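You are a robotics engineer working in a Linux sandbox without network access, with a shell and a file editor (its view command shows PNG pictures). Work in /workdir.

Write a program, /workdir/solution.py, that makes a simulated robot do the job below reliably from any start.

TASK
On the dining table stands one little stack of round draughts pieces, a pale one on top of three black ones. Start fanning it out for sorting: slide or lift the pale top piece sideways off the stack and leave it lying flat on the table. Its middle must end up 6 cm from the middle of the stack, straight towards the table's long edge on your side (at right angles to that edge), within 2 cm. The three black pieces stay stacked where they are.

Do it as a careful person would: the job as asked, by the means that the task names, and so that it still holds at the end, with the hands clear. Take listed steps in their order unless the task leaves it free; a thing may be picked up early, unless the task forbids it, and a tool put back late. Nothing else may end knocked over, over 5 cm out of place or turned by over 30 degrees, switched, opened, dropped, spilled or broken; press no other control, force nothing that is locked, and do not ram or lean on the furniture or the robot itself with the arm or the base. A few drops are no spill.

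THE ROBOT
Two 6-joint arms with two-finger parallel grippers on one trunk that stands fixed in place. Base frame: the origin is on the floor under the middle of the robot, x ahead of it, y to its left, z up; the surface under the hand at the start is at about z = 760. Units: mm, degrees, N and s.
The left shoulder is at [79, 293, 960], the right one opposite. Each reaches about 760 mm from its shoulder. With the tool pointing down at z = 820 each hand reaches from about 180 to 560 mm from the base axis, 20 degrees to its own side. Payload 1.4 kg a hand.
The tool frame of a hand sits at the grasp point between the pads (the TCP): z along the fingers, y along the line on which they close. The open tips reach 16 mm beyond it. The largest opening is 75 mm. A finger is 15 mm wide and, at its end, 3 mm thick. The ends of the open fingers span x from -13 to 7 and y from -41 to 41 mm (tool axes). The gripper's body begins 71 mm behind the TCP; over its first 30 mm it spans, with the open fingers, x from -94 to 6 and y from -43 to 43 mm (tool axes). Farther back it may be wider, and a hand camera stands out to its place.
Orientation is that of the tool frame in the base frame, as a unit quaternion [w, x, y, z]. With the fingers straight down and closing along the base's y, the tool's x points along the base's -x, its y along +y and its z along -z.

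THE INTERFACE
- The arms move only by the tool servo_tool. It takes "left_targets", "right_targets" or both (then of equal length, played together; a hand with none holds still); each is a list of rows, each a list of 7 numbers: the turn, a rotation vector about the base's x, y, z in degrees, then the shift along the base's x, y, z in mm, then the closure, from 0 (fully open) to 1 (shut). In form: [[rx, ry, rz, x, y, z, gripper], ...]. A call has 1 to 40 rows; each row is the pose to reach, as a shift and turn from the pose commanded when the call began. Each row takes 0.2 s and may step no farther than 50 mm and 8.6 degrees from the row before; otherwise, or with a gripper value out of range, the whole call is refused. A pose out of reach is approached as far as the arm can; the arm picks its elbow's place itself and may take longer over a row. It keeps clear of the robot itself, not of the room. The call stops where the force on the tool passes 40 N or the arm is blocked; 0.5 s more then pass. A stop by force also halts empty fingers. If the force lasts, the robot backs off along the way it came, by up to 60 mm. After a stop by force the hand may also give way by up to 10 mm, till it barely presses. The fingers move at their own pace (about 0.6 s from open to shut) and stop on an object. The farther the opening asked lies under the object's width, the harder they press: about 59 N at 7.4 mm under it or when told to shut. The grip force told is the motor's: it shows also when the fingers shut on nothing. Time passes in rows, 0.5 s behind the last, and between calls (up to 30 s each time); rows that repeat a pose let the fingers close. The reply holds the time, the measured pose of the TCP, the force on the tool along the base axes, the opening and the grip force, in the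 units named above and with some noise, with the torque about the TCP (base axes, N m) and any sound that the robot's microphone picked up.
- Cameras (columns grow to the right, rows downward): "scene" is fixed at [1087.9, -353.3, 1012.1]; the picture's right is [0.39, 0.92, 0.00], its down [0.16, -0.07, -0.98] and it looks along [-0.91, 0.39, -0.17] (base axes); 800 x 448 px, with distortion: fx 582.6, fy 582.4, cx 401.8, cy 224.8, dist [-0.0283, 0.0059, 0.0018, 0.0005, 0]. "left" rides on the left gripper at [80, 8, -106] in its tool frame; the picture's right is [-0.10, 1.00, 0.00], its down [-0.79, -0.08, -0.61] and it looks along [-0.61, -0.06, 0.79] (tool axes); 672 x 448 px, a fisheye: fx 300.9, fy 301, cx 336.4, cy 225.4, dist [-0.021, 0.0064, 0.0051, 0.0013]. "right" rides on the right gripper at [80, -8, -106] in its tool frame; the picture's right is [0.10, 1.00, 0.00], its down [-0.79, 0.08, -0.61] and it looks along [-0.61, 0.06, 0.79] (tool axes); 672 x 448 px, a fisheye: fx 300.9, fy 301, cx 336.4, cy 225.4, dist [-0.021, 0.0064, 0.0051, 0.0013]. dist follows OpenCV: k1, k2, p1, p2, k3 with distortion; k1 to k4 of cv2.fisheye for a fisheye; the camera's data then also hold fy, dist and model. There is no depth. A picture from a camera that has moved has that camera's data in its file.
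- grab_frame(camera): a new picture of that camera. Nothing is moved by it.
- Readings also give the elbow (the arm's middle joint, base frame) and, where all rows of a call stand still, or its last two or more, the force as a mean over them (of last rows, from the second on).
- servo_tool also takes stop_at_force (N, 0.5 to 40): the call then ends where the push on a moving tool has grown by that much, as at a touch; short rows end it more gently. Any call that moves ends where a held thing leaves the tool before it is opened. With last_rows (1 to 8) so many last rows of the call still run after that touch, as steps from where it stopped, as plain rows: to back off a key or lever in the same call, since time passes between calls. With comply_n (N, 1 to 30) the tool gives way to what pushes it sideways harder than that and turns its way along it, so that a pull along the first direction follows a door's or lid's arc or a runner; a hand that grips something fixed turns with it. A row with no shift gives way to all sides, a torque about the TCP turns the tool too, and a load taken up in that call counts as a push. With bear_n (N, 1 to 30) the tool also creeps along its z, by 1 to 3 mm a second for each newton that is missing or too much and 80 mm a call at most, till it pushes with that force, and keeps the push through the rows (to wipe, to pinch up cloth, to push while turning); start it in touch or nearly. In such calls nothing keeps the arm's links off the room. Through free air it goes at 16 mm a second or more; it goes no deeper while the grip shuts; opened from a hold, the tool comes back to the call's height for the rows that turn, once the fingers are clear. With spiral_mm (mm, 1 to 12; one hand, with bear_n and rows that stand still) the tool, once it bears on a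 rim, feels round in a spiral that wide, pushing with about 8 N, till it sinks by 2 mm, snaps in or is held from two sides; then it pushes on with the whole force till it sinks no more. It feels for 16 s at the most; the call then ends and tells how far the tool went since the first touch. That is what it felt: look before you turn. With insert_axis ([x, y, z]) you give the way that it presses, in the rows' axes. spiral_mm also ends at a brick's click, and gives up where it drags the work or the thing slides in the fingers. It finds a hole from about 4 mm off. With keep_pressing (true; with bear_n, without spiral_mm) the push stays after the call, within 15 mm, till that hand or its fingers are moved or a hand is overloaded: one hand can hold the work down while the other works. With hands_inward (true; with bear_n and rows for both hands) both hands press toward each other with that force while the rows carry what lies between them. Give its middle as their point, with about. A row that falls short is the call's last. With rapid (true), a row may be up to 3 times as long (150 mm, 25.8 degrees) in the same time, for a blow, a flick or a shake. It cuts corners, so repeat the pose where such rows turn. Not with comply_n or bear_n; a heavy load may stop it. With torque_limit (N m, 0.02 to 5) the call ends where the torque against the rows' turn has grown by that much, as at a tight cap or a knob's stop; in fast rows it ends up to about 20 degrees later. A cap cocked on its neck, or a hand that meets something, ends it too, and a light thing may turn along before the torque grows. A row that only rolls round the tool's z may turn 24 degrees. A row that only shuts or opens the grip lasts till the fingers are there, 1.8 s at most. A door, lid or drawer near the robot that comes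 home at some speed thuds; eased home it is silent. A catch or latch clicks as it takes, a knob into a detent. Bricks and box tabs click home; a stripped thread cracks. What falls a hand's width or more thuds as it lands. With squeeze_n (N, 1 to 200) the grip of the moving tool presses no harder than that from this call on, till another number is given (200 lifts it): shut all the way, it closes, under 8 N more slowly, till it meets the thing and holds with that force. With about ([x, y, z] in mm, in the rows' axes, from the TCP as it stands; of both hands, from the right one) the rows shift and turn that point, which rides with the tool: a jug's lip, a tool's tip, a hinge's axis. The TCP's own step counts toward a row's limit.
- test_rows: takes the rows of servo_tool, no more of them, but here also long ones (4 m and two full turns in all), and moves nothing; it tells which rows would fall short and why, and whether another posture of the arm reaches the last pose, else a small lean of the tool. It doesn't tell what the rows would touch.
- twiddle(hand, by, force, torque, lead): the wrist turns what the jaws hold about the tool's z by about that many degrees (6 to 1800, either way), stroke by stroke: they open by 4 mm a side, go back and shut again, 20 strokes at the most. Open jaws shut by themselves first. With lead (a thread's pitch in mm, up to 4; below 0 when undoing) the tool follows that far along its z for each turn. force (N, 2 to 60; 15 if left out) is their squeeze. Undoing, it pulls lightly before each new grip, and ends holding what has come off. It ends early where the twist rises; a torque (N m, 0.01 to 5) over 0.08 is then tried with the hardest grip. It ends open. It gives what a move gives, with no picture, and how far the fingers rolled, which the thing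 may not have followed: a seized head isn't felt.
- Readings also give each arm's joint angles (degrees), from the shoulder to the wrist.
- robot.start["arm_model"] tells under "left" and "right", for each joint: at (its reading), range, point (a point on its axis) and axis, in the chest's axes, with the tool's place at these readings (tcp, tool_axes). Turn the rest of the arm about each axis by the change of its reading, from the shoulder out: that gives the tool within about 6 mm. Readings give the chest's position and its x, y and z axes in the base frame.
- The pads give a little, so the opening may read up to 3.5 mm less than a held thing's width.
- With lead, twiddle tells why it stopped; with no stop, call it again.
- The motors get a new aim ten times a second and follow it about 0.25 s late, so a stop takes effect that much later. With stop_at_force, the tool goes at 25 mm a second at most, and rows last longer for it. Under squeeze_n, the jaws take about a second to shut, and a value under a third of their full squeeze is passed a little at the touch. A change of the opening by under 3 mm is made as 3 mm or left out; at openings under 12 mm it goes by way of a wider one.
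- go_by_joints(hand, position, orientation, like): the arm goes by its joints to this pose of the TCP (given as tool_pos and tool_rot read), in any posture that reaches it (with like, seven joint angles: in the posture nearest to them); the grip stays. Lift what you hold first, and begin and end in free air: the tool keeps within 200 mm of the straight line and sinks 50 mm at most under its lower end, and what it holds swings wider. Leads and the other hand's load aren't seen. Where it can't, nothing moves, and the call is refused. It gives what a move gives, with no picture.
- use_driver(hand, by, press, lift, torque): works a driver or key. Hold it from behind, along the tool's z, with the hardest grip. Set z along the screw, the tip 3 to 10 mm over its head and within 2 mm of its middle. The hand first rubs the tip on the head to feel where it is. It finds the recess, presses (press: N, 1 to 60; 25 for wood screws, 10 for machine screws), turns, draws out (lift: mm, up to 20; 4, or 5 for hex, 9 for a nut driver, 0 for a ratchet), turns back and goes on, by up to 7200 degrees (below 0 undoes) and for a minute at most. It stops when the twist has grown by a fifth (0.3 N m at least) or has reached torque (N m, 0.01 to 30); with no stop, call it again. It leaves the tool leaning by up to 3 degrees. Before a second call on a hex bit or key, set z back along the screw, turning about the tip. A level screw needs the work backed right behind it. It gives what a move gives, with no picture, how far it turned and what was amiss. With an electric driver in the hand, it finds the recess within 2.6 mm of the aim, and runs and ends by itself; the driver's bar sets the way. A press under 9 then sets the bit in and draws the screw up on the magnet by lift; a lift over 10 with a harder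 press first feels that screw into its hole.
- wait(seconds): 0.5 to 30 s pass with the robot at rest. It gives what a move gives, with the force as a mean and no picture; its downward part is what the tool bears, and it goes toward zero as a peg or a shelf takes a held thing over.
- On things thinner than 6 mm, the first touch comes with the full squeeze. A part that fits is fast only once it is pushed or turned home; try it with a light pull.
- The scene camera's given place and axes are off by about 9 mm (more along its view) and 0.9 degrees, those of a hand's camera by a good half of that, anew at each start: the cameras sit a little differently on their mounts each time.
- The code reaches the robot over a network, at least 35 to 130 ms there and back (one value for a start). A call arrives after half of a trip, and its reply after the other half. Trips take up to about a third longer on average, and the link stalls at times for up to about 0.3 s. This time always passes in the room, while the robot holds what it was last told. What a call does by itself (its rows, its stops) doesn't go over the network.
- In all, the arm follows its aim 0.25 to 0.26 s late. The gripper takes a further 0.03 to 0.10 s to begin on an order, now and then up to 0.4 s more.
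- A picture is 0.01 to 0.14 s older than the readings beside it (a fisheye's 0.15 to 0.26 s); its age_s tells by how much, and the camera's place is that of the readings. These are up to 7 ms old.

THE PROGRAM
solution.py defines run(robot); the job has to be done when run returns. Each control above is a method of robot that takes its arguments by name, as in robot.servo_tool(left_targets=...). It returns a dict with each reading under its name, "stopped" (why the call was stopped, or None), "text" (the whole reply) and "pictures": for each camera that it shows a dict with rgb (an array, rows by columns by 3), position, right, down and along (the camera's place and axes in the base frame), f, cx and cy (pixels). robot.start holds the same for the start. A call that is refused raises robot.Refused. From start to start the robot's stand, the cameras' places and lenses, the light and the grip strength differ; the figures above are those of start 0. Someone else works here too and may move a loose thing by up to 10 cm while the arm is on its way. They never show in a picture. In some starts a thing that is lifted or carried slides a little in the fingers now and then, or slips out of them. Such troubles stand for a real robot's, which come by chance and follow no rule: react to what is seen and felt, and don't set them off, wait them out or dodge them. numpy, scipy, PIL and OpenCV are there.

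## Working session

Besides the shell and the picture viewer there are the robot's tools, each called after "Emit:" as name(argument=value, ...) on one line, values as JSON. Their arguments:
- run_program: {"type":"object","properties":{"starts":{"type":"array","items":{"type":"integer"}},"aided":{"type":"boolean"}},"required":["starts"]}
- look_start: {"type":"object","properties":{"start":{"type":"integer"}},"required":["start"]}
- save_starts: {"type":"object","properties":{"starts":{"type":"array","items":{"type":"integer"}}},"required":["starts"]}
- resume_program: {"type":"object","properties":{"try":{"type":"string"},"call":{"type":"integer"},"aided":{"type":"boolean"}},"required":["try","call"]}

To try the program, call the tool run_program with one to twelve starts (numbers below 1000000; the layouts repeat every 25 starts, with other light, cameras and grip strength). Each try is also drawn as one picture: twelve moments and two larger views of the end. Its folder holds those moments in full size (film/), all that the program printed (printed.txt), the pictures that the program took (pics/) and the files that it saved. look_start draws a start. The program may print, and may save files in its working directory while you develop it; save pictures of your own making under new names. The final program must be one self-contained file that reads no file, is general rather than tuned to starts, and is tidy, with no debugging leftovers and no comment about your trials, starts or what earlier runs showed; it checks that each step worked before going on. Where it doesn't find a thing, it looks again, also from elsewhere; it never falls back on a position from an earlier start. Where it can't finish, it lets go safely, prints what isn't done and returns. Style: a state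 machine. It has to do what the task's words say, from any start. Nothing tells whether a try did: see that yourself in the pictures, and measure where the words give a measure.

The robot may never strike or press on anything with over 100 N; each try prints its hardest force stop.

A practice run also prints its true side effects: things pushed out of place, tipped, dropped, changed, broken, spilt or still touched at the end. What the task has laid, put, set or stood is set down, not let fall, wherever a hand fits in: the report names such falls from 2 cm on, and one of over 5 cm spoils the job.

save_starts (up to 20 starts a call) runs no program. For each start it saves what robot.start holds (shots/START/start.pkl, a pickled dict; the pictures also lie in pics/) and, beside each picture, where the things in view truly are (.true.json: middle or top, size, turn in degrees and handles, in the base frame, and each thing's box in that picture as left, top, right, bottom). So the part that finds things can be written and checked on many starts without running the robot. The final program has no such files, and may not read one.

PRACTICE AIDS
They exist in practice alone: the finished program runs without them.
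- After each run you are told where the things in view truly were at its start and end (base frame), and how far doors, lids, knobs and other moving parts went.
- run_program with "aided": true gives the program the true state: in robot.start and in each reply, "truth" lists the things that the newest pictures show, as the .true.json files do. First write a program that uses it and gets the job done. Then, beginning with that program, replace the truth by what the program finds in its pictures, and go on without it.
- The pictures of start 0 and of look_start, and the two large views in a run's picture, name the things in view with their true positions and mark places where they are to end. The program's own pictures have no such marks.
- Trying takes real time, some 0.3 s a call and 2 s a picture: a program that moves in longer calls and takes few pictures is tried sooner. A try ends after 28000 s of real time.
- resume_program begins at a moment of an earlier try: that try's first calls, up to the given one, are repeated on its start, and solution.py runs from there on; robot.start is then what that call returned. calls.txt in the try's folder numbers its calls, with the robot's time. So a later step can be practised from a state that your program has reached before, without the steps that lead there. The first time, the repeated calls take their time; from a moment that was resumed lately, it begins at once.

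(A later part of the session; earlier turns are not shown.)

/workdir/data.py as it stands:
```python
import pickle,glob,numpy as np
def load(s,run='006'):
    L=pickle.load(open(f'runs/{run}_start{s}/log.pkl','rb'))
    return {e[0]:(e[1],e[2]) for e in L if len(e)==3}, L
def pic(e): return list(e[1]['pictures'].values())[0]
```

View /workdir/v/a.png

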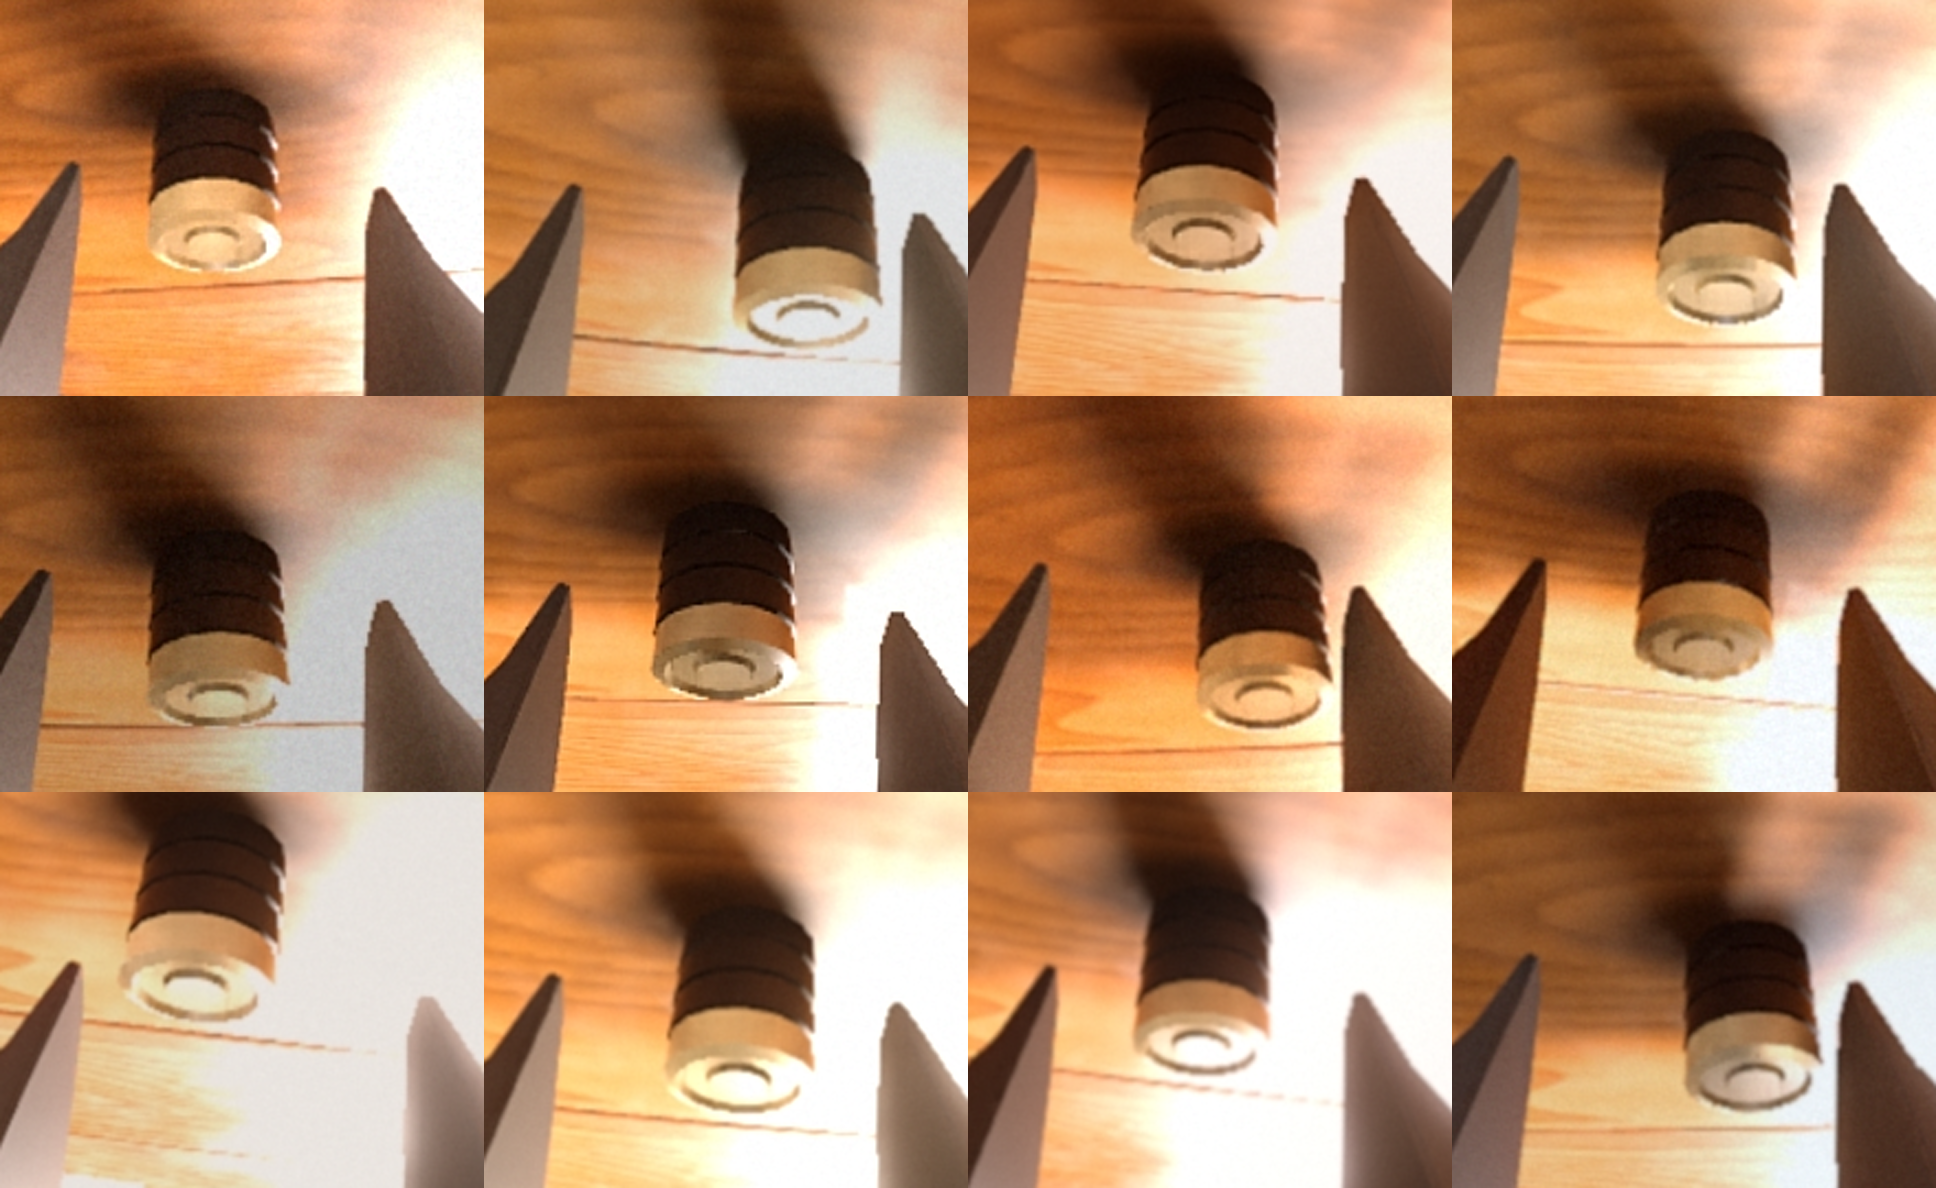

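```bash
cd /workdir; cat > geo.py <<'E'
import numpy as np, cv2
from scipy.spatial.transform import Rotation as Rot
from scipy.optimize import least_squares
from scipy import ndimage as ndi
UP=np.array([0,0,1.])
def unit(v): return v/np.linalg.norm(v,axis=-1,keepdims=True)
class View:
    def __init__(s,p):
        s.rgb=np.asarray(p['rgb'],np.float32); s.pos=np.array(p['position'],float)
        s.R=Rot.from_matrix(np.array([p['right'],p['down'],p['along']],float)).as_matrix()
        s.f=np.array([p['f'],p.get('fy',p['f'])]); s.c=np.array([p['cx'],p['cy']])
        s.k=np.array(p.get('dist',[0]*5),float); s.fish=p.get('model')=='fisheye'
    def project(s,P):
        c=(np.asarray(P)-s.pos)@s.R.T; k=s.k
        if s.fish:
            r=np.hypot(c[...,0],c[...,1])+1e-9; t=np.arctan2(r,c[...,2]); t2=t*t
            xy=c[...,:2]*(t*(1+t2*(k[0]+t2*(k[1]+t2*(k[2]+t2*k[3]))))/r)[...,None]
        else:
            z=np.maximum(c[...,2],1e-3); x=c[...,0]/z; y=c[...,1]/z; r2=np.minimum(x*x+y*y,4)
            g=1+r2*(k[0]+r2*(k[1]+r2*k[4]))
            xy=np.stack([x*g+2*k[2]*x*y+k[3]*(r2+2*x*x),y*g+k[2]*(r2+2*y*y)+2*k[3]*x*y],-1)
        return xy*s.f+s.c
    def rays(s,uv):
        xy=(np.asarray(uv,float)-s.c)/s.f; k=s.k
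        d=np.linalg.norm(xy,axis=-1)+1e-9; t=d.copy()
        for _ in range(8):
            t2=t*t; t=d/(1+t2*(k[0]+t2*(k[1]+t2*(k[2]+t2*k[3]))))
        return np.concatenate([xy*(np.sin(t)/d)[...,None],np.cos(t)[...,None]],-1)@s.R
def sample(img,uv):
    sh=uv.shape[:-1]; m=uv.reshape(-1,2).astype(np.float32); n=len(m); pad=(-n)%1024
    m=np.concatenate([m,np.zeros((pad,2),np.float32)]).reshape(-1,1024,2)
    o=cv2.remap(img,m,None,cv2.INTER_LINEAR,borderMode=cv2.BORDER_REPLICATE)
    return o.reshape((-1,)+img.shape[2:])[:n].reshape(sh+img.shape[2:])
E
cat > hom.py <<'E'
from geo import *
from data import *
def top(v,c,z=760,res=0.6,half=150):
    g=np.arange(-half,half,res); X,Y=np.meshgrid(g+c[0],g+c[1]); P=np.stack([X,Y,X*0+z],-1)
    uv=v.project(P); L=np.log(v.rgb[...,1]+10).astype(np.float32)
    im=sample(L,uv); ok=(uv[...,1]>3)&(uv[...,1]<185)&(np.linalg.norm(uv-v.c,axis=-1)<310)
    im=cv2.GaussianBlur(im,(0,0),1.5)-cv2.GaussianBlur(im,(0,0),7)
    return np.clip(128+im*1500,0,255).astype(np.uint8),ok,P
def normal(v1,v2,c):
    a,oa,P=top(v1,c); b,ob,_=top(v2,c)
    sift=cv2.SIFT_create(contrastThreshold=0.01,edgeThreshold=30)
    k1,d1=sift.detectAndCompute(a,oa.astype(np.uint8)); k2,d2=sift.detectAndCompute(b,ob.astype(np.uint8))
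    M=[m for m,n in cv2.BFMatcher().knnMatch(d1,d2,k=2) if m.distance<0.85*n.distance]
    p1=np.float32([k1[m.queryIdx].pt for m in M]); p2=np.float32([k2[m.trainIdx].pt for m in M])
    g=np.linalg.norm(p1-p2,axis=1)<40; p1=p1[g];p2=p2[g]
    H,inl=cv2.findHomography(p1,p2,cv2.RANSAC,2.0)
    m=cv2.erode(ob.astype(np.uint8),np.ones((15,15)))
    bw=cv2.warpPerspective(b,H,a.shape[::-1],flags=cv2.WARP_INVERSE_MAP|cv2.INTER_LINEAR); ow=cv2.warpPerspective(m,H,a.shape[::-1],flags=cv2.WARP_INVERSE_MAP)
    mask=cv2.erode(oa.astype(np.uint8),np.ones((15,15)))&ow
    p=cv2.goodFeaturesToTrack(a,500,0.01,10,mask=mask,blockSize=15)
    q,st,err=cv2.calcOpticalFlowPyrLK(a,bw,p,None,winSize=(31,31),maxLevel=1)
    q=cv2.perspectiveTransform(q,H)[:,0]; p=p[:,0]; g=st[:,0]>0; p=p[g];q=q[g]
    w=lambda p:np.c_[P[0,0,:2]+p*0.6,np.full(len(p),760.)]
    r1=unit(w(p)-v1.pos); r2=unit(w(q)-v2.pos)
    def res(x):
        n=unit(np.array([x[0],x[1],1.])); X=v2.pos+r2*((760-v2.pos[2])/(r2@n))[:,None]
        return (300*(unit(Rot.from_rotvec(x[2:5]).apply(X-v1.pos-x[5:8]))-r1)).ravel()
    o=least_squares(res,np.zeros(8),loss='soft_l1',f_scale=0.5,x_scale=[.01]*5+[1]*3)
    o=least_squares(res,o.x,loss='cauchy',f_scale=0.3,x_scale=[.01]*5+[1]*3)
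    return unit(np.array([*o.x[:2],1.])),np.degrees(o.x[2:5]),o.x[5:],np.median(np.abs(o.fun)),len(p)
if __name__=='__main__':
    out={}
    for s in range(12):
        D,L=load(s); st=np.array([t for t in D['look'][1]['truth'] if t['name']=='pale draughts piece' and t['centre'][2]>785][0]['centre'])
        u=unit(np.array([st[0]-60,st[1]+300,0])); v=np.cross(UP,u)
        for a,b in [('look','hover'),('near','grasp'),('look','near')]:
            n,r,t,e,k=normal(View(pic(D[a])),View(pic(D[b])),st); out[s,a,b]=n
            print(s,a,b,'pitch %.2f roll %.2f'%(np.degrees(n@u),np.degrees(n@v)),np.round(r,1),np.round(t,1),'%.2f'%e,k)
    pickle.dump(out,open('normals.pkl','wb'))
E
python3 hom.py
```

```text
0 look hover pitch 0.86 roll 2.54 [0.1 0.1 0.2] [ 1.3  2.9 -2.1] 0.28 398
0 near grasp pitch 0.43 roll 1.55 [0.2 0.4 0.2] [-0.3  2.5 -3. ] 0.36 349
0 look near pitch 1.40 roll 2.39 [0.1 0.1 0.1] [-0.2  2.1 -0.8] 0.22 461
1 look hover pitch -4.18 roll -0.92 [-0.1 -0.2 -0.1] [ -3.8 -10.8   1.2] 0.20 387
1 near grasp pitch -2.97 roll -1.99 [0.1 0.8 0.3] [-5.8 -4.   3.8] 0.29 286
1 look near pitch -4.64 roll -0.62 [-0.2 -0.2 -0.2] [-1.4 -6.7 -0.8] 0.20 461
2 look hover pitch -1.06 roll -0.87 [-0.1 -0.2 -0.1] [ 0.6 -3.   0.4] 0.16 145
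2 near grasp pitch -1.29 roll -0.33 [-0.5 -0.2 -0.2] [ 0.5 -2.5 -0.3] 0.19 254
2 look near pitch -2.16 roll -0.80 [-0.1 -0.1 -0. ] [ 1.5 -1.8 -1.4] 0.15 167
3 look hover pitch -6.11 roll -0.55 [-0.3 -0.  -0. ] [ -3.1  -7.9 -10. ] 0.30 231
3 near grasp pitch -6.29 roll -1.10 [-0.3  0.2 -0.1] [-3.9 -4.1 -5. ] 0.34 317
3 look near pitch -6.19 roll -0.01 [-0.3 -0.  -0.2] [-1.6 -5.3 -6.6] 0.20 269
4 look hover pitch -1.11 roll 4.37 [-0.4 -0.4 -0.3] [-1.8 -4.9  5.3] 0.33 482
4 near grasp pitch -1.66 roll 4.41 [-0.4 -0.2 -0.2] [-3.6 -0.4  4.1] 0.46 313
4 look near pitch -0.29 roll 3.67 [-0.1  0.   0.2] [-2.1 -2.   2.3] 0.28 499
5 look hover pitch 0.58 roll 1.17 [-0.   0.   0.2] [-3.  -2.9  7.4] 0.19 345
5 near grasp pitch -1.29 roll 1.62 [-0.5 -0.4 -0. ] [ 0.5 -1.4  3.2] 0.29 201
5 look near pitch 0.34 roll 1.20 [-0.   0.   0.1] [-1.4 -0.9  3.6] 0.18 399
6 look hover pitch -7.05 roll 0.57 [-0.   0.1 -0. ] [ -5.2  -3.5 -11. ] 0.38 361
6 near grasp pitch -5.30 roll 0.17 [-0.3  0.5 -0.1] [-5.9 -2.6 -5.4] 0.49 360
6 look near pitch -6.49 roll 1.24 [-0.1 -0.1 -0.2] [-2.7 -3.7 -6.7] 0.31 423
7 look hover pitch -1.49 roll -0.51 [-0.2 -0.  -0. ] [ 0.7 -1.5 -3.5] 0.27 243
7 near grasp pitch -1.25 roll -1.15 [0.  0.5 0.1] [-1.3 -1.1 -2.5] 0.32 292
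7 look near pitch -2.02 roll -0.48 [-0.3 -0.1 -0.1] [ 1.2 -1.2 -3.4] 0.25 283
8 look hover pitch 4.85 roll -3.80 [0.1 0.  0.3] [ 5.4 -1.3 13.4] 0.14 198
8 near grasp pitch 3.80 roll -1.77 [-0.7 -0.9 -0.3] [ 8.1 -2.6  6.7] 0.21 204
8 look near pitch 3.87 roll -3.70 [ 0.1 -0.2  0.1] [ 5.4 -0.5  7.6] 0.17 251
9 look hover pitch -4.16 roll -2.34 [-0.3 -0.5 -0.3] [-1.7 -4.1 -0.2] 0.26 224
9 near grasp pitch -2.04 roll -3.64 [-0.1  0.6  0.4] [-3.  -4.3  2. ] 0.25 201
9 look near pitch -3.68 roll -2.18 [-0.1 -0.3 -0.2] [-1.5 -1.8 -0.6] 0.16 254
10 look hover pitch -0.43 roll -0.42 [-0.2 -0.4  0. ] [1.6 1.1 0.1] 0.23 325
10 near grasp pitch 1.12 roll -1.17 [-0.4  0.4  0.2] [-0.6 -1.2 -0.1] 0.21 235
10 look near pitch -0.27 roll -0.71 [-0.  -0.2  0. ] [0.5 1.2 0.5] 0.19 369
11 look hover pitch -5.71 roll 2.01 [-0.1 -0.1 -0. ] [-3.8 -3.3 -7.6] 0.32 191
11 near grasp pitch -5.24 roll 2.43 [-0.5 -0.2 -0.2] [-3.2 -3.2 -3.3] 0.35 316
11 look near pitch -5.58 roll 1.78 [-0.1  0.  -0. ] [-2.7 -2.5 -5.4] 0.29 221
```

```bash
cd /workdir; cat > fit1.py <<'E'
from geo import *
from data import *
RAD,TH=16.,9.
def frame(v,B,a):
    d=v.pos-B; d=d-a*(d@a); n=np.linalg.norm(d); e1=d/n
    return e1,np.cross(a,e1),np.arccos(min(RAD/n,0.95))
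def ring(v,B,a,phi,r,z):
    e1,e2,_=frame(v,B,a); phi,r,z=np.broadcast_arrays(phi,r,z)
    return B+(r*np.cos(phi))[...,None]*e1+(r*np.sin(phi))[...,None]*e2+z[...,None]*a
def contour(v,B,a):
    """points, and points a little way towards the brighter side; kind"""
    p0=frame(v,B,a)[2]; out=[]
    ph=np.linspace(-1,1,31)*np.radians(68)
    out.append((ring(v,B,a,ph,RAD,27.8),ring(v,B,a,ph+.01,RAD,27.8),ring(v,B,a,ph,RAD,29),0))
    z=np.array([3,4.5,6,11,12.5,14,15.5,20,21.5,23,24.5])
    for s in (-1,1):
        out.append((ring(v,B,a,s*p0,RAD,z),ring(v,B,a,s*p0,RAD,z+.1),ring(v,B,a,s*p0,RAD+1,z),1))
    for zz in (9.,18.):
        ph=np.linspace(-1,1,17)*np.radians(62)
        out.append((ring(v,B,a,ph,RAD,zz+.4),ring(v,B,a,ph+.01,RAD,zz+.4),ring(v,B,a,ph,RAD,zz+1),2))
    ph=np.pi+np.linspace(-1,1,19)*np.radians(55)
    out.append((ring(v,B,a,ph,RIN,35.3),ring(v,B,a,ph+.01,RIN,35.3),ring(v,B,a,ph,RIN+1,35.3),3))
    P,T,N=(v.project(np.concatenate([o[i] for o in out])) for i in range(3))
    t=unit(T-P); n=np.c_[-t[:,1],t[:,0]]; n*=np.sign(((N-P)*n).sum(1))[:,None]
    return P,n,np.concatenate([[o[3]]*len(o[0]) for o in out])
RIN=12.6
def axis(x): return unit(np.array([x[3],x[4],1.]))
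def fit(v,B,tilt=(0,0),ts=0.08,use=(0,1,2,3)):
    G=cv2.GaussianBlur(v.rgb[...,:2].mean(2),(0,0),0.7); G=np.sqrt(G+4)
    x=np.r_[B,tilt]
    for it,reach in enumerate([6,4,3,2,2]):
        P,n,kind=contour(v,x[:3],axis(x)); s=np.arange(-reach-2,reach+2.01,.25); t=np.c_[n[:,1],-n[:,0]]
        prof=sum(sample(G,P[:,None]+n[:,None]*s[None,:,None]+t[:,None]*k) for k in (-1,0,1))/3
        step=prof[:,11:-5]-prof[:,5:-11]; valley=(prof[:,16:]+prof[:,:-16])/2-prof[:,8:-8]
        R=np.where((kind<2)[:,None],step,valley); s=s[8:-8]
        i=R.argmax(1); j=np.clip(i,1,len(s)-2); k=np.arange(len(P))
        a,b,c=R[k,j-1],R[k,j],R[k,j+1]; off=s[j]+.25*np.clip((a-c)/(2*(a-2*b+c)-1e-9),-1,1)
        w=np.clip(b/np.array([2.,2.,.6,1.])[kind],0,1)*(i==j)*np.isin(kind,use)*((kind<2)|(it>1))
        Q=P+n*off[:,None]
        def res(y):
            return np.r_[w*((contour(v,y[:3],axis(y))[0]-Q)*n).sum(1),(y[3:]-tilt)/ts*.3]
        o=least_squares(res,x,loss='soft_l1' if it<2 else 'cauchy',f_scale=.4,x_scale=[1,1,1,.03,.03],max_nfev=10); x=o.x
    e=((contour(v,x[:3],axis(x))[0]-Q)*n).sum(1)
    return x,e,w,kind,Q
def truthB(v,D,tag):
    t=[t for t in D[tag][1]['truth'] if t['name']=='pale draughts piece' and t['centre'][2]>785][0]
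    b=t['box']; d=v.rays(np.array([(b[0]+b[2])/2,(b[1]+b[3])/2])); dist=32/np.linalg.norm(v.rays(np.array([b[0],(b[1]+b[3])/2]))-v.rays(np.array([b[2],(b[1]+b[3])/2])))
    return v.pos+d*dist-31.5*UP,np.array(t['centre']),b
if __name__=='__main__':
    N=pickle.load(open('normals.pkl','rb')); ims=[]; F={}
    for s in range(12):
        D,L=load(s); line=''
        for tag in ['near','hover','grasp','touch']:
            v=View(pic(D[tag])); B,st,b=truthB(v,D,tag); u=unit(np.array([st[0]-60,st[1]+300,0])); l=np.cross(UP,u)
            x,e,w,kind,Q=fit(v,B); a=axis(x); F[s,tag]=x
            line+=' | %5.1f %5.1f z%6.1f'%(np.degrees(a@u),np.degrees(a@l),x[2]+30*a[2]-30)
            if tag=='grasp':
                ee=[np.round(np.average(e[kind==k],weights=w[kind==k]+1e-6),2) for k in range(4)]
                P=contour(v,x[:3],a)[0]; c=P.mean(0).astype(int)-[48,52]; K=5
                im=cv2.resize(pic(D[tag])['rgb'][c[1]:c[1]+110,c[0]:c[0]+96,::-1],None,fx=K,fy=K,interpolation=cv2.INTER_CUBIC)
                ph=np.linspace(1.5,4.8,30)
                for p in np.r_[P,v.project(ring(v,x[:3],a,ph,16,35.3))]: cv2.circle(im,tuple(((p-c+.5)*K-.5).round().astype(int)),1,(0,255,0),-1)
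                ims.append(im)
        n=N[s,'look','hover']
        print('%2d hom %5.1f %5.1f'%(s,np.degrees(n@u),np.degrees(n@l)),line,*ee)
    pickle.dump(F,open('fits.pkl','wb'))
    cv2.imwrite('v/a.png',np.vstack([np.hstack(ims[i:i+4]) for i in range(0,12,4)]))
E
python3 fit1.py
```

```text
Traceback (most recent call last):
  File "/workdir/fit1.py", line 54, in <module>
    v=View(pic(D[tag])); B,st,b=truthB(v,D,tag); u=unit(np.array([st[0]-60,st[1]+300,0])); l=np.cross(UP,u)
                                ~~~~~~^^^^^^^^^
  File "/workdir/fit1.py", line 47, in truthB
    b=t['box']; d=v.rays(np.array([(b[0]+b[2])/2,(b[1]+b[3])/2])); dist=32/np.linalg.norm(v.rays(np.array([b[0],(b[1]+b[3])/2]))-v.rays(np.array([b[2],(b[1]+b[3])/2])))
      ~^^^^^^^
KeyError: 'box'
```

View /workdir/v/a.png

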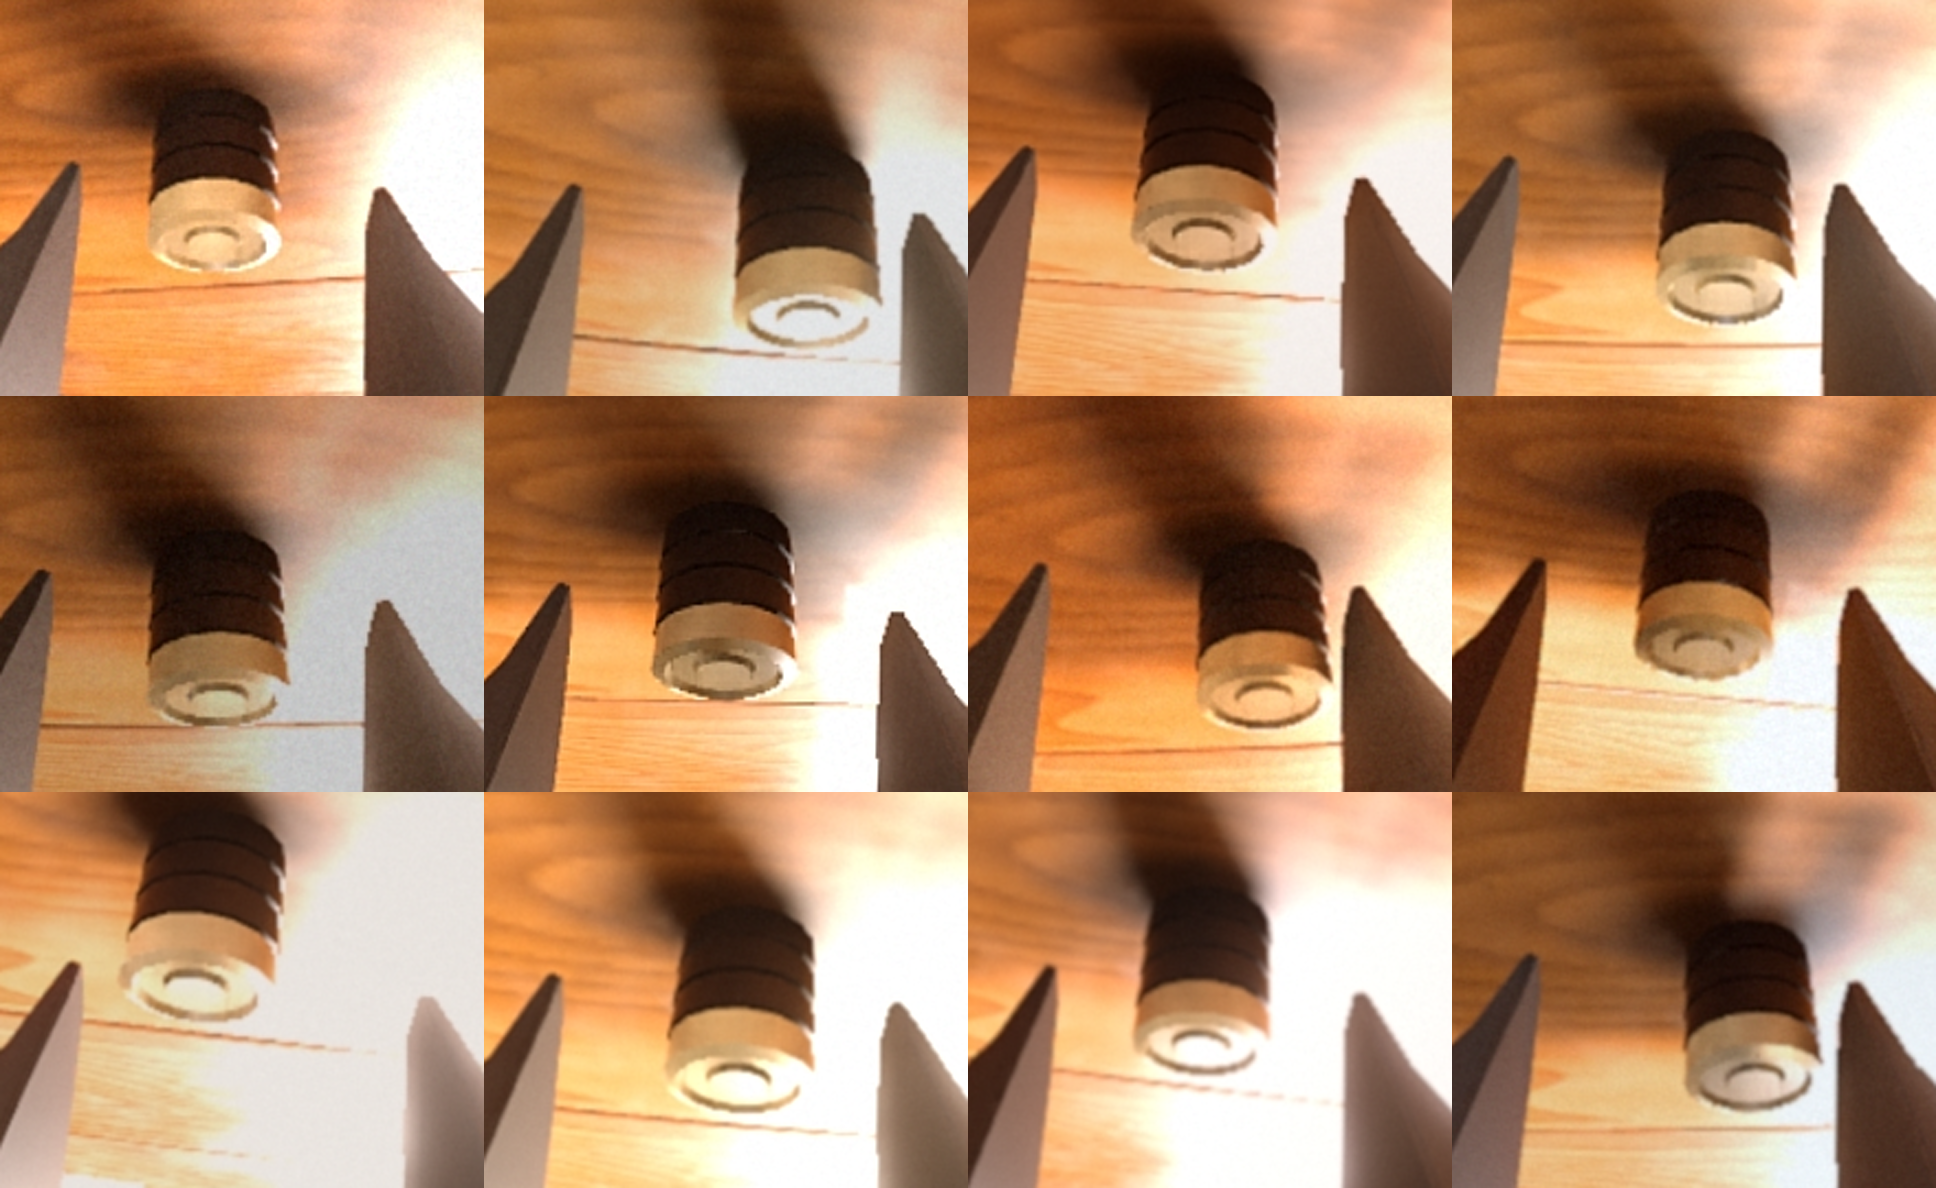

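```bash
cd /workdir; cat > det.py <<'E'
from geo import *
RAD,TH=16.,9.
def around(v,B,front,side,z):
    e1=unit((v.pos-B)*[1,1,0]); e2=np.cross(UP,e1)
    front,side,z=(a.ravel()[:,None] for a in np.broadcast_arrays(front,side,z))
    return v.project(B[:,None]+front*e1[:,None]+side*e2[:,None]+z*UP)
def stack_score(v,B):
    L=np.log(cv2.GaussianBlur(v.rgb[...,:2].mean(2),(0,0),0.7)+25)
    ph=np.radians([-52,-25,0,25,52])[:,None]; f,s=RAD*np.cos(ph),RAD*np.sin(ph)
    uv=around(v,B,f,s,np.array([5,12,18,24.]))
    dark=sample(L,uv).reshape(-1,5,4)
    pale=sample(L,around(v,B,f,s,32.))
    top=sample(L,around(v,B,np.array([8,0,0,0,-8.]),np.array([0,-9,0,9,0.]),36.))
    out=sample(L,around(v,B,0.,np.array([[-20.],[20.]]),np.array([17,24.]))).reshape(-1,2,2).mean(2)
    d=dark.mean((1,2))+dark.std((1,2))
    s1=(pale-dark[:,:,3]); s1=np.minimum(s1.mean(1)-s1.std(1),pale.mean(1)-d)
    s2=top.mean(1)-top.std(1)-d
    s3=out-np.maximum(dark[:,[0,4],2:].mean(2),d[:,None])
    parts=np.c_[s1,s2,s3]
    sc=.5*parts.min(1)+.5*np.minimum(parts,1.2).mean(1)
    h,w=L.shape; ok=((uv>2)&(uv<[w-3,h-3])).all((1,2))&((B-v.pos)@v.R[2]>30)
    return np.where(ok,sc,-1)
def grid(c,half,step,zs):
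    x=np.arange(-half[0],half[0]+.01,step)+c[0]; y=np.arange(-half[1],half[1]+.01,step)+c[1]
    return np.stack(np.meshgrid(x,y,zs,indexing='ij'),-1)
def peaks(v,score,c,half,step,zs,n=3):
    G=grid(c,half,step,zs); S=score(v,G.reshape(-1,3)).reshape(G.shape[:3]); out=[]
    for _ in range(n):
        i=np.unravel_index(S.argmax(),S.shape); out.append((S[i],G[i]))
        S[np.linalg.norm(np.cross(G-G[i],unit(G[i]-v.pos)),axis=-1)<35]=-1
    return out
def close_in(v,B,score=stack_score):
    d=unit(B-v.pos); a=unit(np.cross(d,UP)); b=np.cross(a,d)
    g=np.arange(-5,5.1,1.); I,J,K=(x.ravel()[:,None] for x in np.meshgrid(g,g,np.linspace(-.2,.2,9)))
    m=B+27*UP; C=B+I*a+J*b+K*(m-v.pos); S=score(v,C)
    w=np.exp((S-S.max())/.03); return S.max(),w@C/w.sum()
if __name__=='__main__':
    import pickle,json,time
    for s in range(40):
        d=pickle.load(open(f'shots/{s}/start.pkl','rb')); line=''
        for c in ['scene','left','right']:
            for t in json.load(open(f'shots/{s}/pics/000_{c}.true.json'))['things']:
                if t['name']=='pale draughts piece' and t['centre'][2]>785: st=np.array(t['centre'])
        for c in ['scene','left','right']:
            v=View(d['pictures'][c]); t0=time.time()
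            pk=peaks(v,stack_score,(460,0),(300,480),4,[760.],2)
            line+=' | '+' '.join('%.2f(%3d)'%(a,np.linalg.norm((b-st)[:2])) for a,b in pk)
        print(s,line,'%.2f'%(time.time()-t0))
E
python3 det.py
```

```text
0  | 0.94( 11) 0.14(448) | 0.35(486) 0.23(295) | 0.71( 34) 0.35(150) 0.14
1  | 0.75( 35) 0.28(304) | 0.46(557) 0.30(442) | 1.00( 43) 0.30(494) 0.14
2  | 0.64(248) 0.58( 24) | 0.16(345) 0.12(187) | 0.78(  8) 0.52(333) 0.14
3  | 0.81( 26) 0.40(344) | 0.57( 24) 0.51(489) | 0.54(400) 0.35(442) 0.14
4  | 0.72( 12) 0.18(279) | 0.32(337) 0.30(  8) | 0.63( 19) 0.35(485) 0.13
5  | 0.68(  8) 0.12( 97) | 0.37(417) 0.27(  9) | 0.71(  5) 0.34(398) 0.14
6  | 0.45( 14) 0.24(338) | 0.35(454) 0.18(329) | 0.62(354) 0.35(440) 0.14
7  | 0.53( 21) 0.33(314) | 0.69( 16) 0.36(514) | 0.62(  7) 0.50(550) 0.13
8  | 0.40( 13) 0.20(422) | 0.39( 10) 0.35(432) | 0.25( 23) 0.24(262) 0.14
9  | 0.64( 16) 0.58(239) | 0.57(401) 0.50( 18) | 0.42(413) 0.24(242) 0.13
10  | 0.76( 33) 0.41(411) | 0.38( 13) 0.32(288) | 0.58( 13) 0.54(315) 0.13
11  | 0.73( 22) 0.21(435) | 0.46( 29) 0.35(544) | 0.58( 30) 0.52(397) 0.13
12  | 0.68( 14) 0.65(259) | 0.52(472) 0.42( 31) | 0.59(341) 0.34(411) 0.14
13  | 0.72(  4) 0.07( 49) | 0.32(383) 0.28( 16) | 0.66(  8) 0.60(302) 0.14
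14  | 0.70(  9) 0.42(322) | 0.35(  5) 0.18(472) | 0.54(320) 0.28(480) 0.13
15  | 0.82( 13) 0.45(320) | 0.11( 21) 0.11( 85) | 0.50(314) 0.31(550) 0.13
16  | 0.71( 22) 0.28(424) | 0.54( 12) 0.52(514) | 0.50(267) 0.28(540) 0.14
17  | 0.80( 21) 0.27(202) | 0.29(247) 0.17(489) | 0.69( 33) 0.55(370) 0.14
18  | 1.01( 27) 0.21(506) | 0.54(  5) 0.41(491) | 0.54( 15) 0.45(253) 0.14
19  | 0.83(  9) 0.25(507) | 0.35(466) 0.16(440) | 0.50(307) 0.32(482) 0.14
20  | 0.48( 20) 0.43(372) | 0.30(349) 0.15(434) | 0.72( 28) 0.46(303) 0.15
21  | 0.76( 20) 0.40(345) | 0.37(  8) 0.21(393) | 0.42(320) 0.33(370) 0.14
22  | 0.78(  9) 0.54(230) | 0.34(453) 0.13(507) | 0.58(381) 0.32(487) 0.14
23  | 0.80( 30) 0.21(568) | 0.45(456) 0.29(255) | 0.93( 27) 0.47(313) 0.14
24  | 0.85( 32) 0.08(428) | 0.41(423) 0.21(269) | 0.62(404) 0.19(352) 0.14
25  | 0.68( 41) 0.26(315) | 0.67(314) 0.15(455) | 0.44(430) 0.38(345) 0.14
26  | 0.58(  3) 0.22(407) | 0.36(320) 0.28(284) | 0.86( 35) 0.51(350) 0.14
27  | 0.56( 30) 0.34(204) | 0.29(300) 0.23(401) | 0.65(426) 0.42( 11) 0.13
28  | 0.49(  6) 0.16(426) | 0.39(437) 0.24(368) | 0.69( 25) 0.55(279) 0.14
29  | 0.66( 13) 0.53(250) | 0.44( 10) 0.36(271) | 0.71( 25) 0.54(542) 0.14
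30  | 0.49(  9) 0.20(407) | 0.54(511) 0.44(451) | 0.57(273) 0.28(251) 0.14
31  | 0.77( 11) 0.16(415) | 0.20(482) 0.19(446) | 0.51(363) 0.29(482) 0.14
32  | 0.87(  3) 0.36(310) | 0.46( 13) 0.36(369) | 0.54(433) 0.30(255) 0.14
33  | 0.87( 21) 0.09(227) | 0.63( 28) 0.61(273) | 0.48(279) 0.23(228) 0.14
34  | 0.47( 12) 0.46(329) | 0.55( 16) 0.53(415) | 0.54(344) 0.35(390) 0.14
35  | 0.54(  1) 0.38(320) | 0.47( 10) 0.41(513) | 0.31(465) 0.25(460) 0.14
36  | 0.72(  6) 0.10(124) | 0.41(283) 0.29(257) | 0.76( 22) 0.32(202) 0.15
37  | 0.69(405) 0.56(300) | 0.35(440) 0.25(325) | 0.69( 22) 0.20(376) 0.15
38  | 0.78( 37) 0.42(337) | 0.41(351) 0.11(306) | 0.64( 10) 0.59(344) 0.14
39  | 0.82(  8) 0.16(170) | 0.52(458) 0.17(302) | 0.52(376) 0.41(599) 0.16
```

```bash
cd /workdir; python3 - <<'E'
import re
s=open('fit1.py').read()
a=s.index('def truthB'); b=s.index("if __name__")
s=s[:a]+'''import det
def truthB(v,D,tag):
    t=[t for t in D[tag][1]['truth'] if t['name']=='pale draughts piece' and t['centre'][2]>785][0]
    sc,B=det.peaks(v,det.stack_score,t['centre'],(120,120),3,[750.,770.],1)[0]
    sc,B=det.close_in(v,B)
    return B,np.array(t['centre']),sc
'''+s[b:]
s=s.replace("line+=' | %5.1f %5.1f z%6.1f'%(","line+=' | %.2f %4.1f %5.1f %5.1f z%6.1f'%(b,np.linalg.norm(x[:3]+30*a-B-30*UP),")
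open('fit1.py','w').write(s)
E
python3 fit1.py
```

```text
 0 hom   0.9   2.5  | 1.10 27.4  -2.6   3.9 z 747.2 | 0.95 11.7   3.2   3.1 z 745.3 | 1.08 17.0   4.6   2.9 z 747.0 | 1.12 20.1   4.9   3.4 z 747.9 0.01 0.01 0.03 0.87
 1 hom  -4.2  -0.9  | 1.05 29.9  -5.4  -1.4 z 776.1 | 1.02 24.2  -5.1  -1.3 z 775.7 | 0.90 25.0  -5.2  -1.4 z 776.1 | 0.86 18.3   0.4   0.1 z 771.8 -0.17 0.53 0.74 -0.06
 2 hom  -1.1  -0.9  | 1.12 33.7  -2.0  -1.6 z 760.4 | 1.07 21.6  -4.6  -0.9 z 759.6 | 1.08 18.2   3.0  -0.8 z 756.3 | 1.02 15.6   4.8   0.3 z 756.0 -0.05 -0.05 0.18 1.31
 3 hom  -6.1  -0.6  | 1.11 31.6  -6.6  -0.6 z 769.0 | 0.96 23.5  -7.4  -0.5 z 767.6 | 1.01 31.2  -5.8  -1.3 z 769.4 | 1.03 17.1  -1.0   0.3 z 763.4 -0.11 0.85 0.28 -0.02
 4 hom  -1.1   4.4  | 1.04 35.9  -3.6   3.8 z 766.2 | 1.06 29.5  -1.6   2.8 z 769.1 | 0.97 25.5  -1.7   3.2 z 769.3 | 0.93 28.5  -2.3   3.4 z 768.8 -0.07 0.87 0.27 -0.08
 5 hom   0.6   1.2  | 1.07 31.7  -2.7   1.6 z 762.5 | 1.07 20.5  -1.4   1.2 z 765.5 | 1.00 18.7   4.2   2.0 z 761.3 | 0.94 16.3   7.6   2.8 z 760.8 -0.09 0.04 0.22 1.48
 6 hom  -7.1   0.6  | 1.04 40.5  -7.6   1.3 z 769.9 | 1.03 20.6  -2.7   1.6 z 761.8 | 0.97 25.4  -9.4   0.3 z 767.8 | 0.97 23.7  -9.1   0.2 z 767.1 0.01 0.41 0.29 -0.04
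 7 hom  -1.5  -0.5  | 1.11 32.4  -3.0  -0.5 z 756.0 | 1.03 13.4  -2.4  -0.8 z 758.4 | 1.04 20.2  -3.6  -0.6 z 758.1 | 0.96 13.3   2.9  -0.2 z 754.2 -0.16 0.41 0.64 -0.16
 8 hom   4.8  -3.8  | 0.98 32.0   3.8  -3.0 z 753.8 | 1.01 25.4   4.5  -4.1 z 758.8 | 0.94 15.0   8.3  -3.4 z 753.3 | 0.79  2.0   9.9  -2.1 z 747.7 0.01 0.06 0.07 1.72
 9 hom  -4.2  -2.3  | 1.04 27.9  -6.8  -2.8 z 765.9 | 1.04 25.4  -5.5  -2.7 z 767.1 | 0.92 17.8   3.0  -1.8 z 763.3 | 0.84 15.5   2.8  -1.4 z 764.1 -0.06 0.03 0.29 0.34
10 hom  -0.4  -0.4  | 1.01 31.9  -3.4  -1.1 z 753.4 | 1.03 23.7  -2.2  -1.3 z 756.1 | 0.89 21.8  -3.3  -1.0 z 755.6 | 0.71 25.3  -1.8  -1.6 z 756.8 -0.04 0.21 0.53 -0.08
11 hom  -5.7   2.0  | 0.98 36.1  -6.5   1.0 z 766.9 | 0.98 22.6  -6.6   1.4 z 766.3 | 0.97 17.3  -0.3   3.1 z 761.7 | 0.95 14.8   0.6   3.2 z 760.7 -0.12 -0.03 0.17 1.33
```

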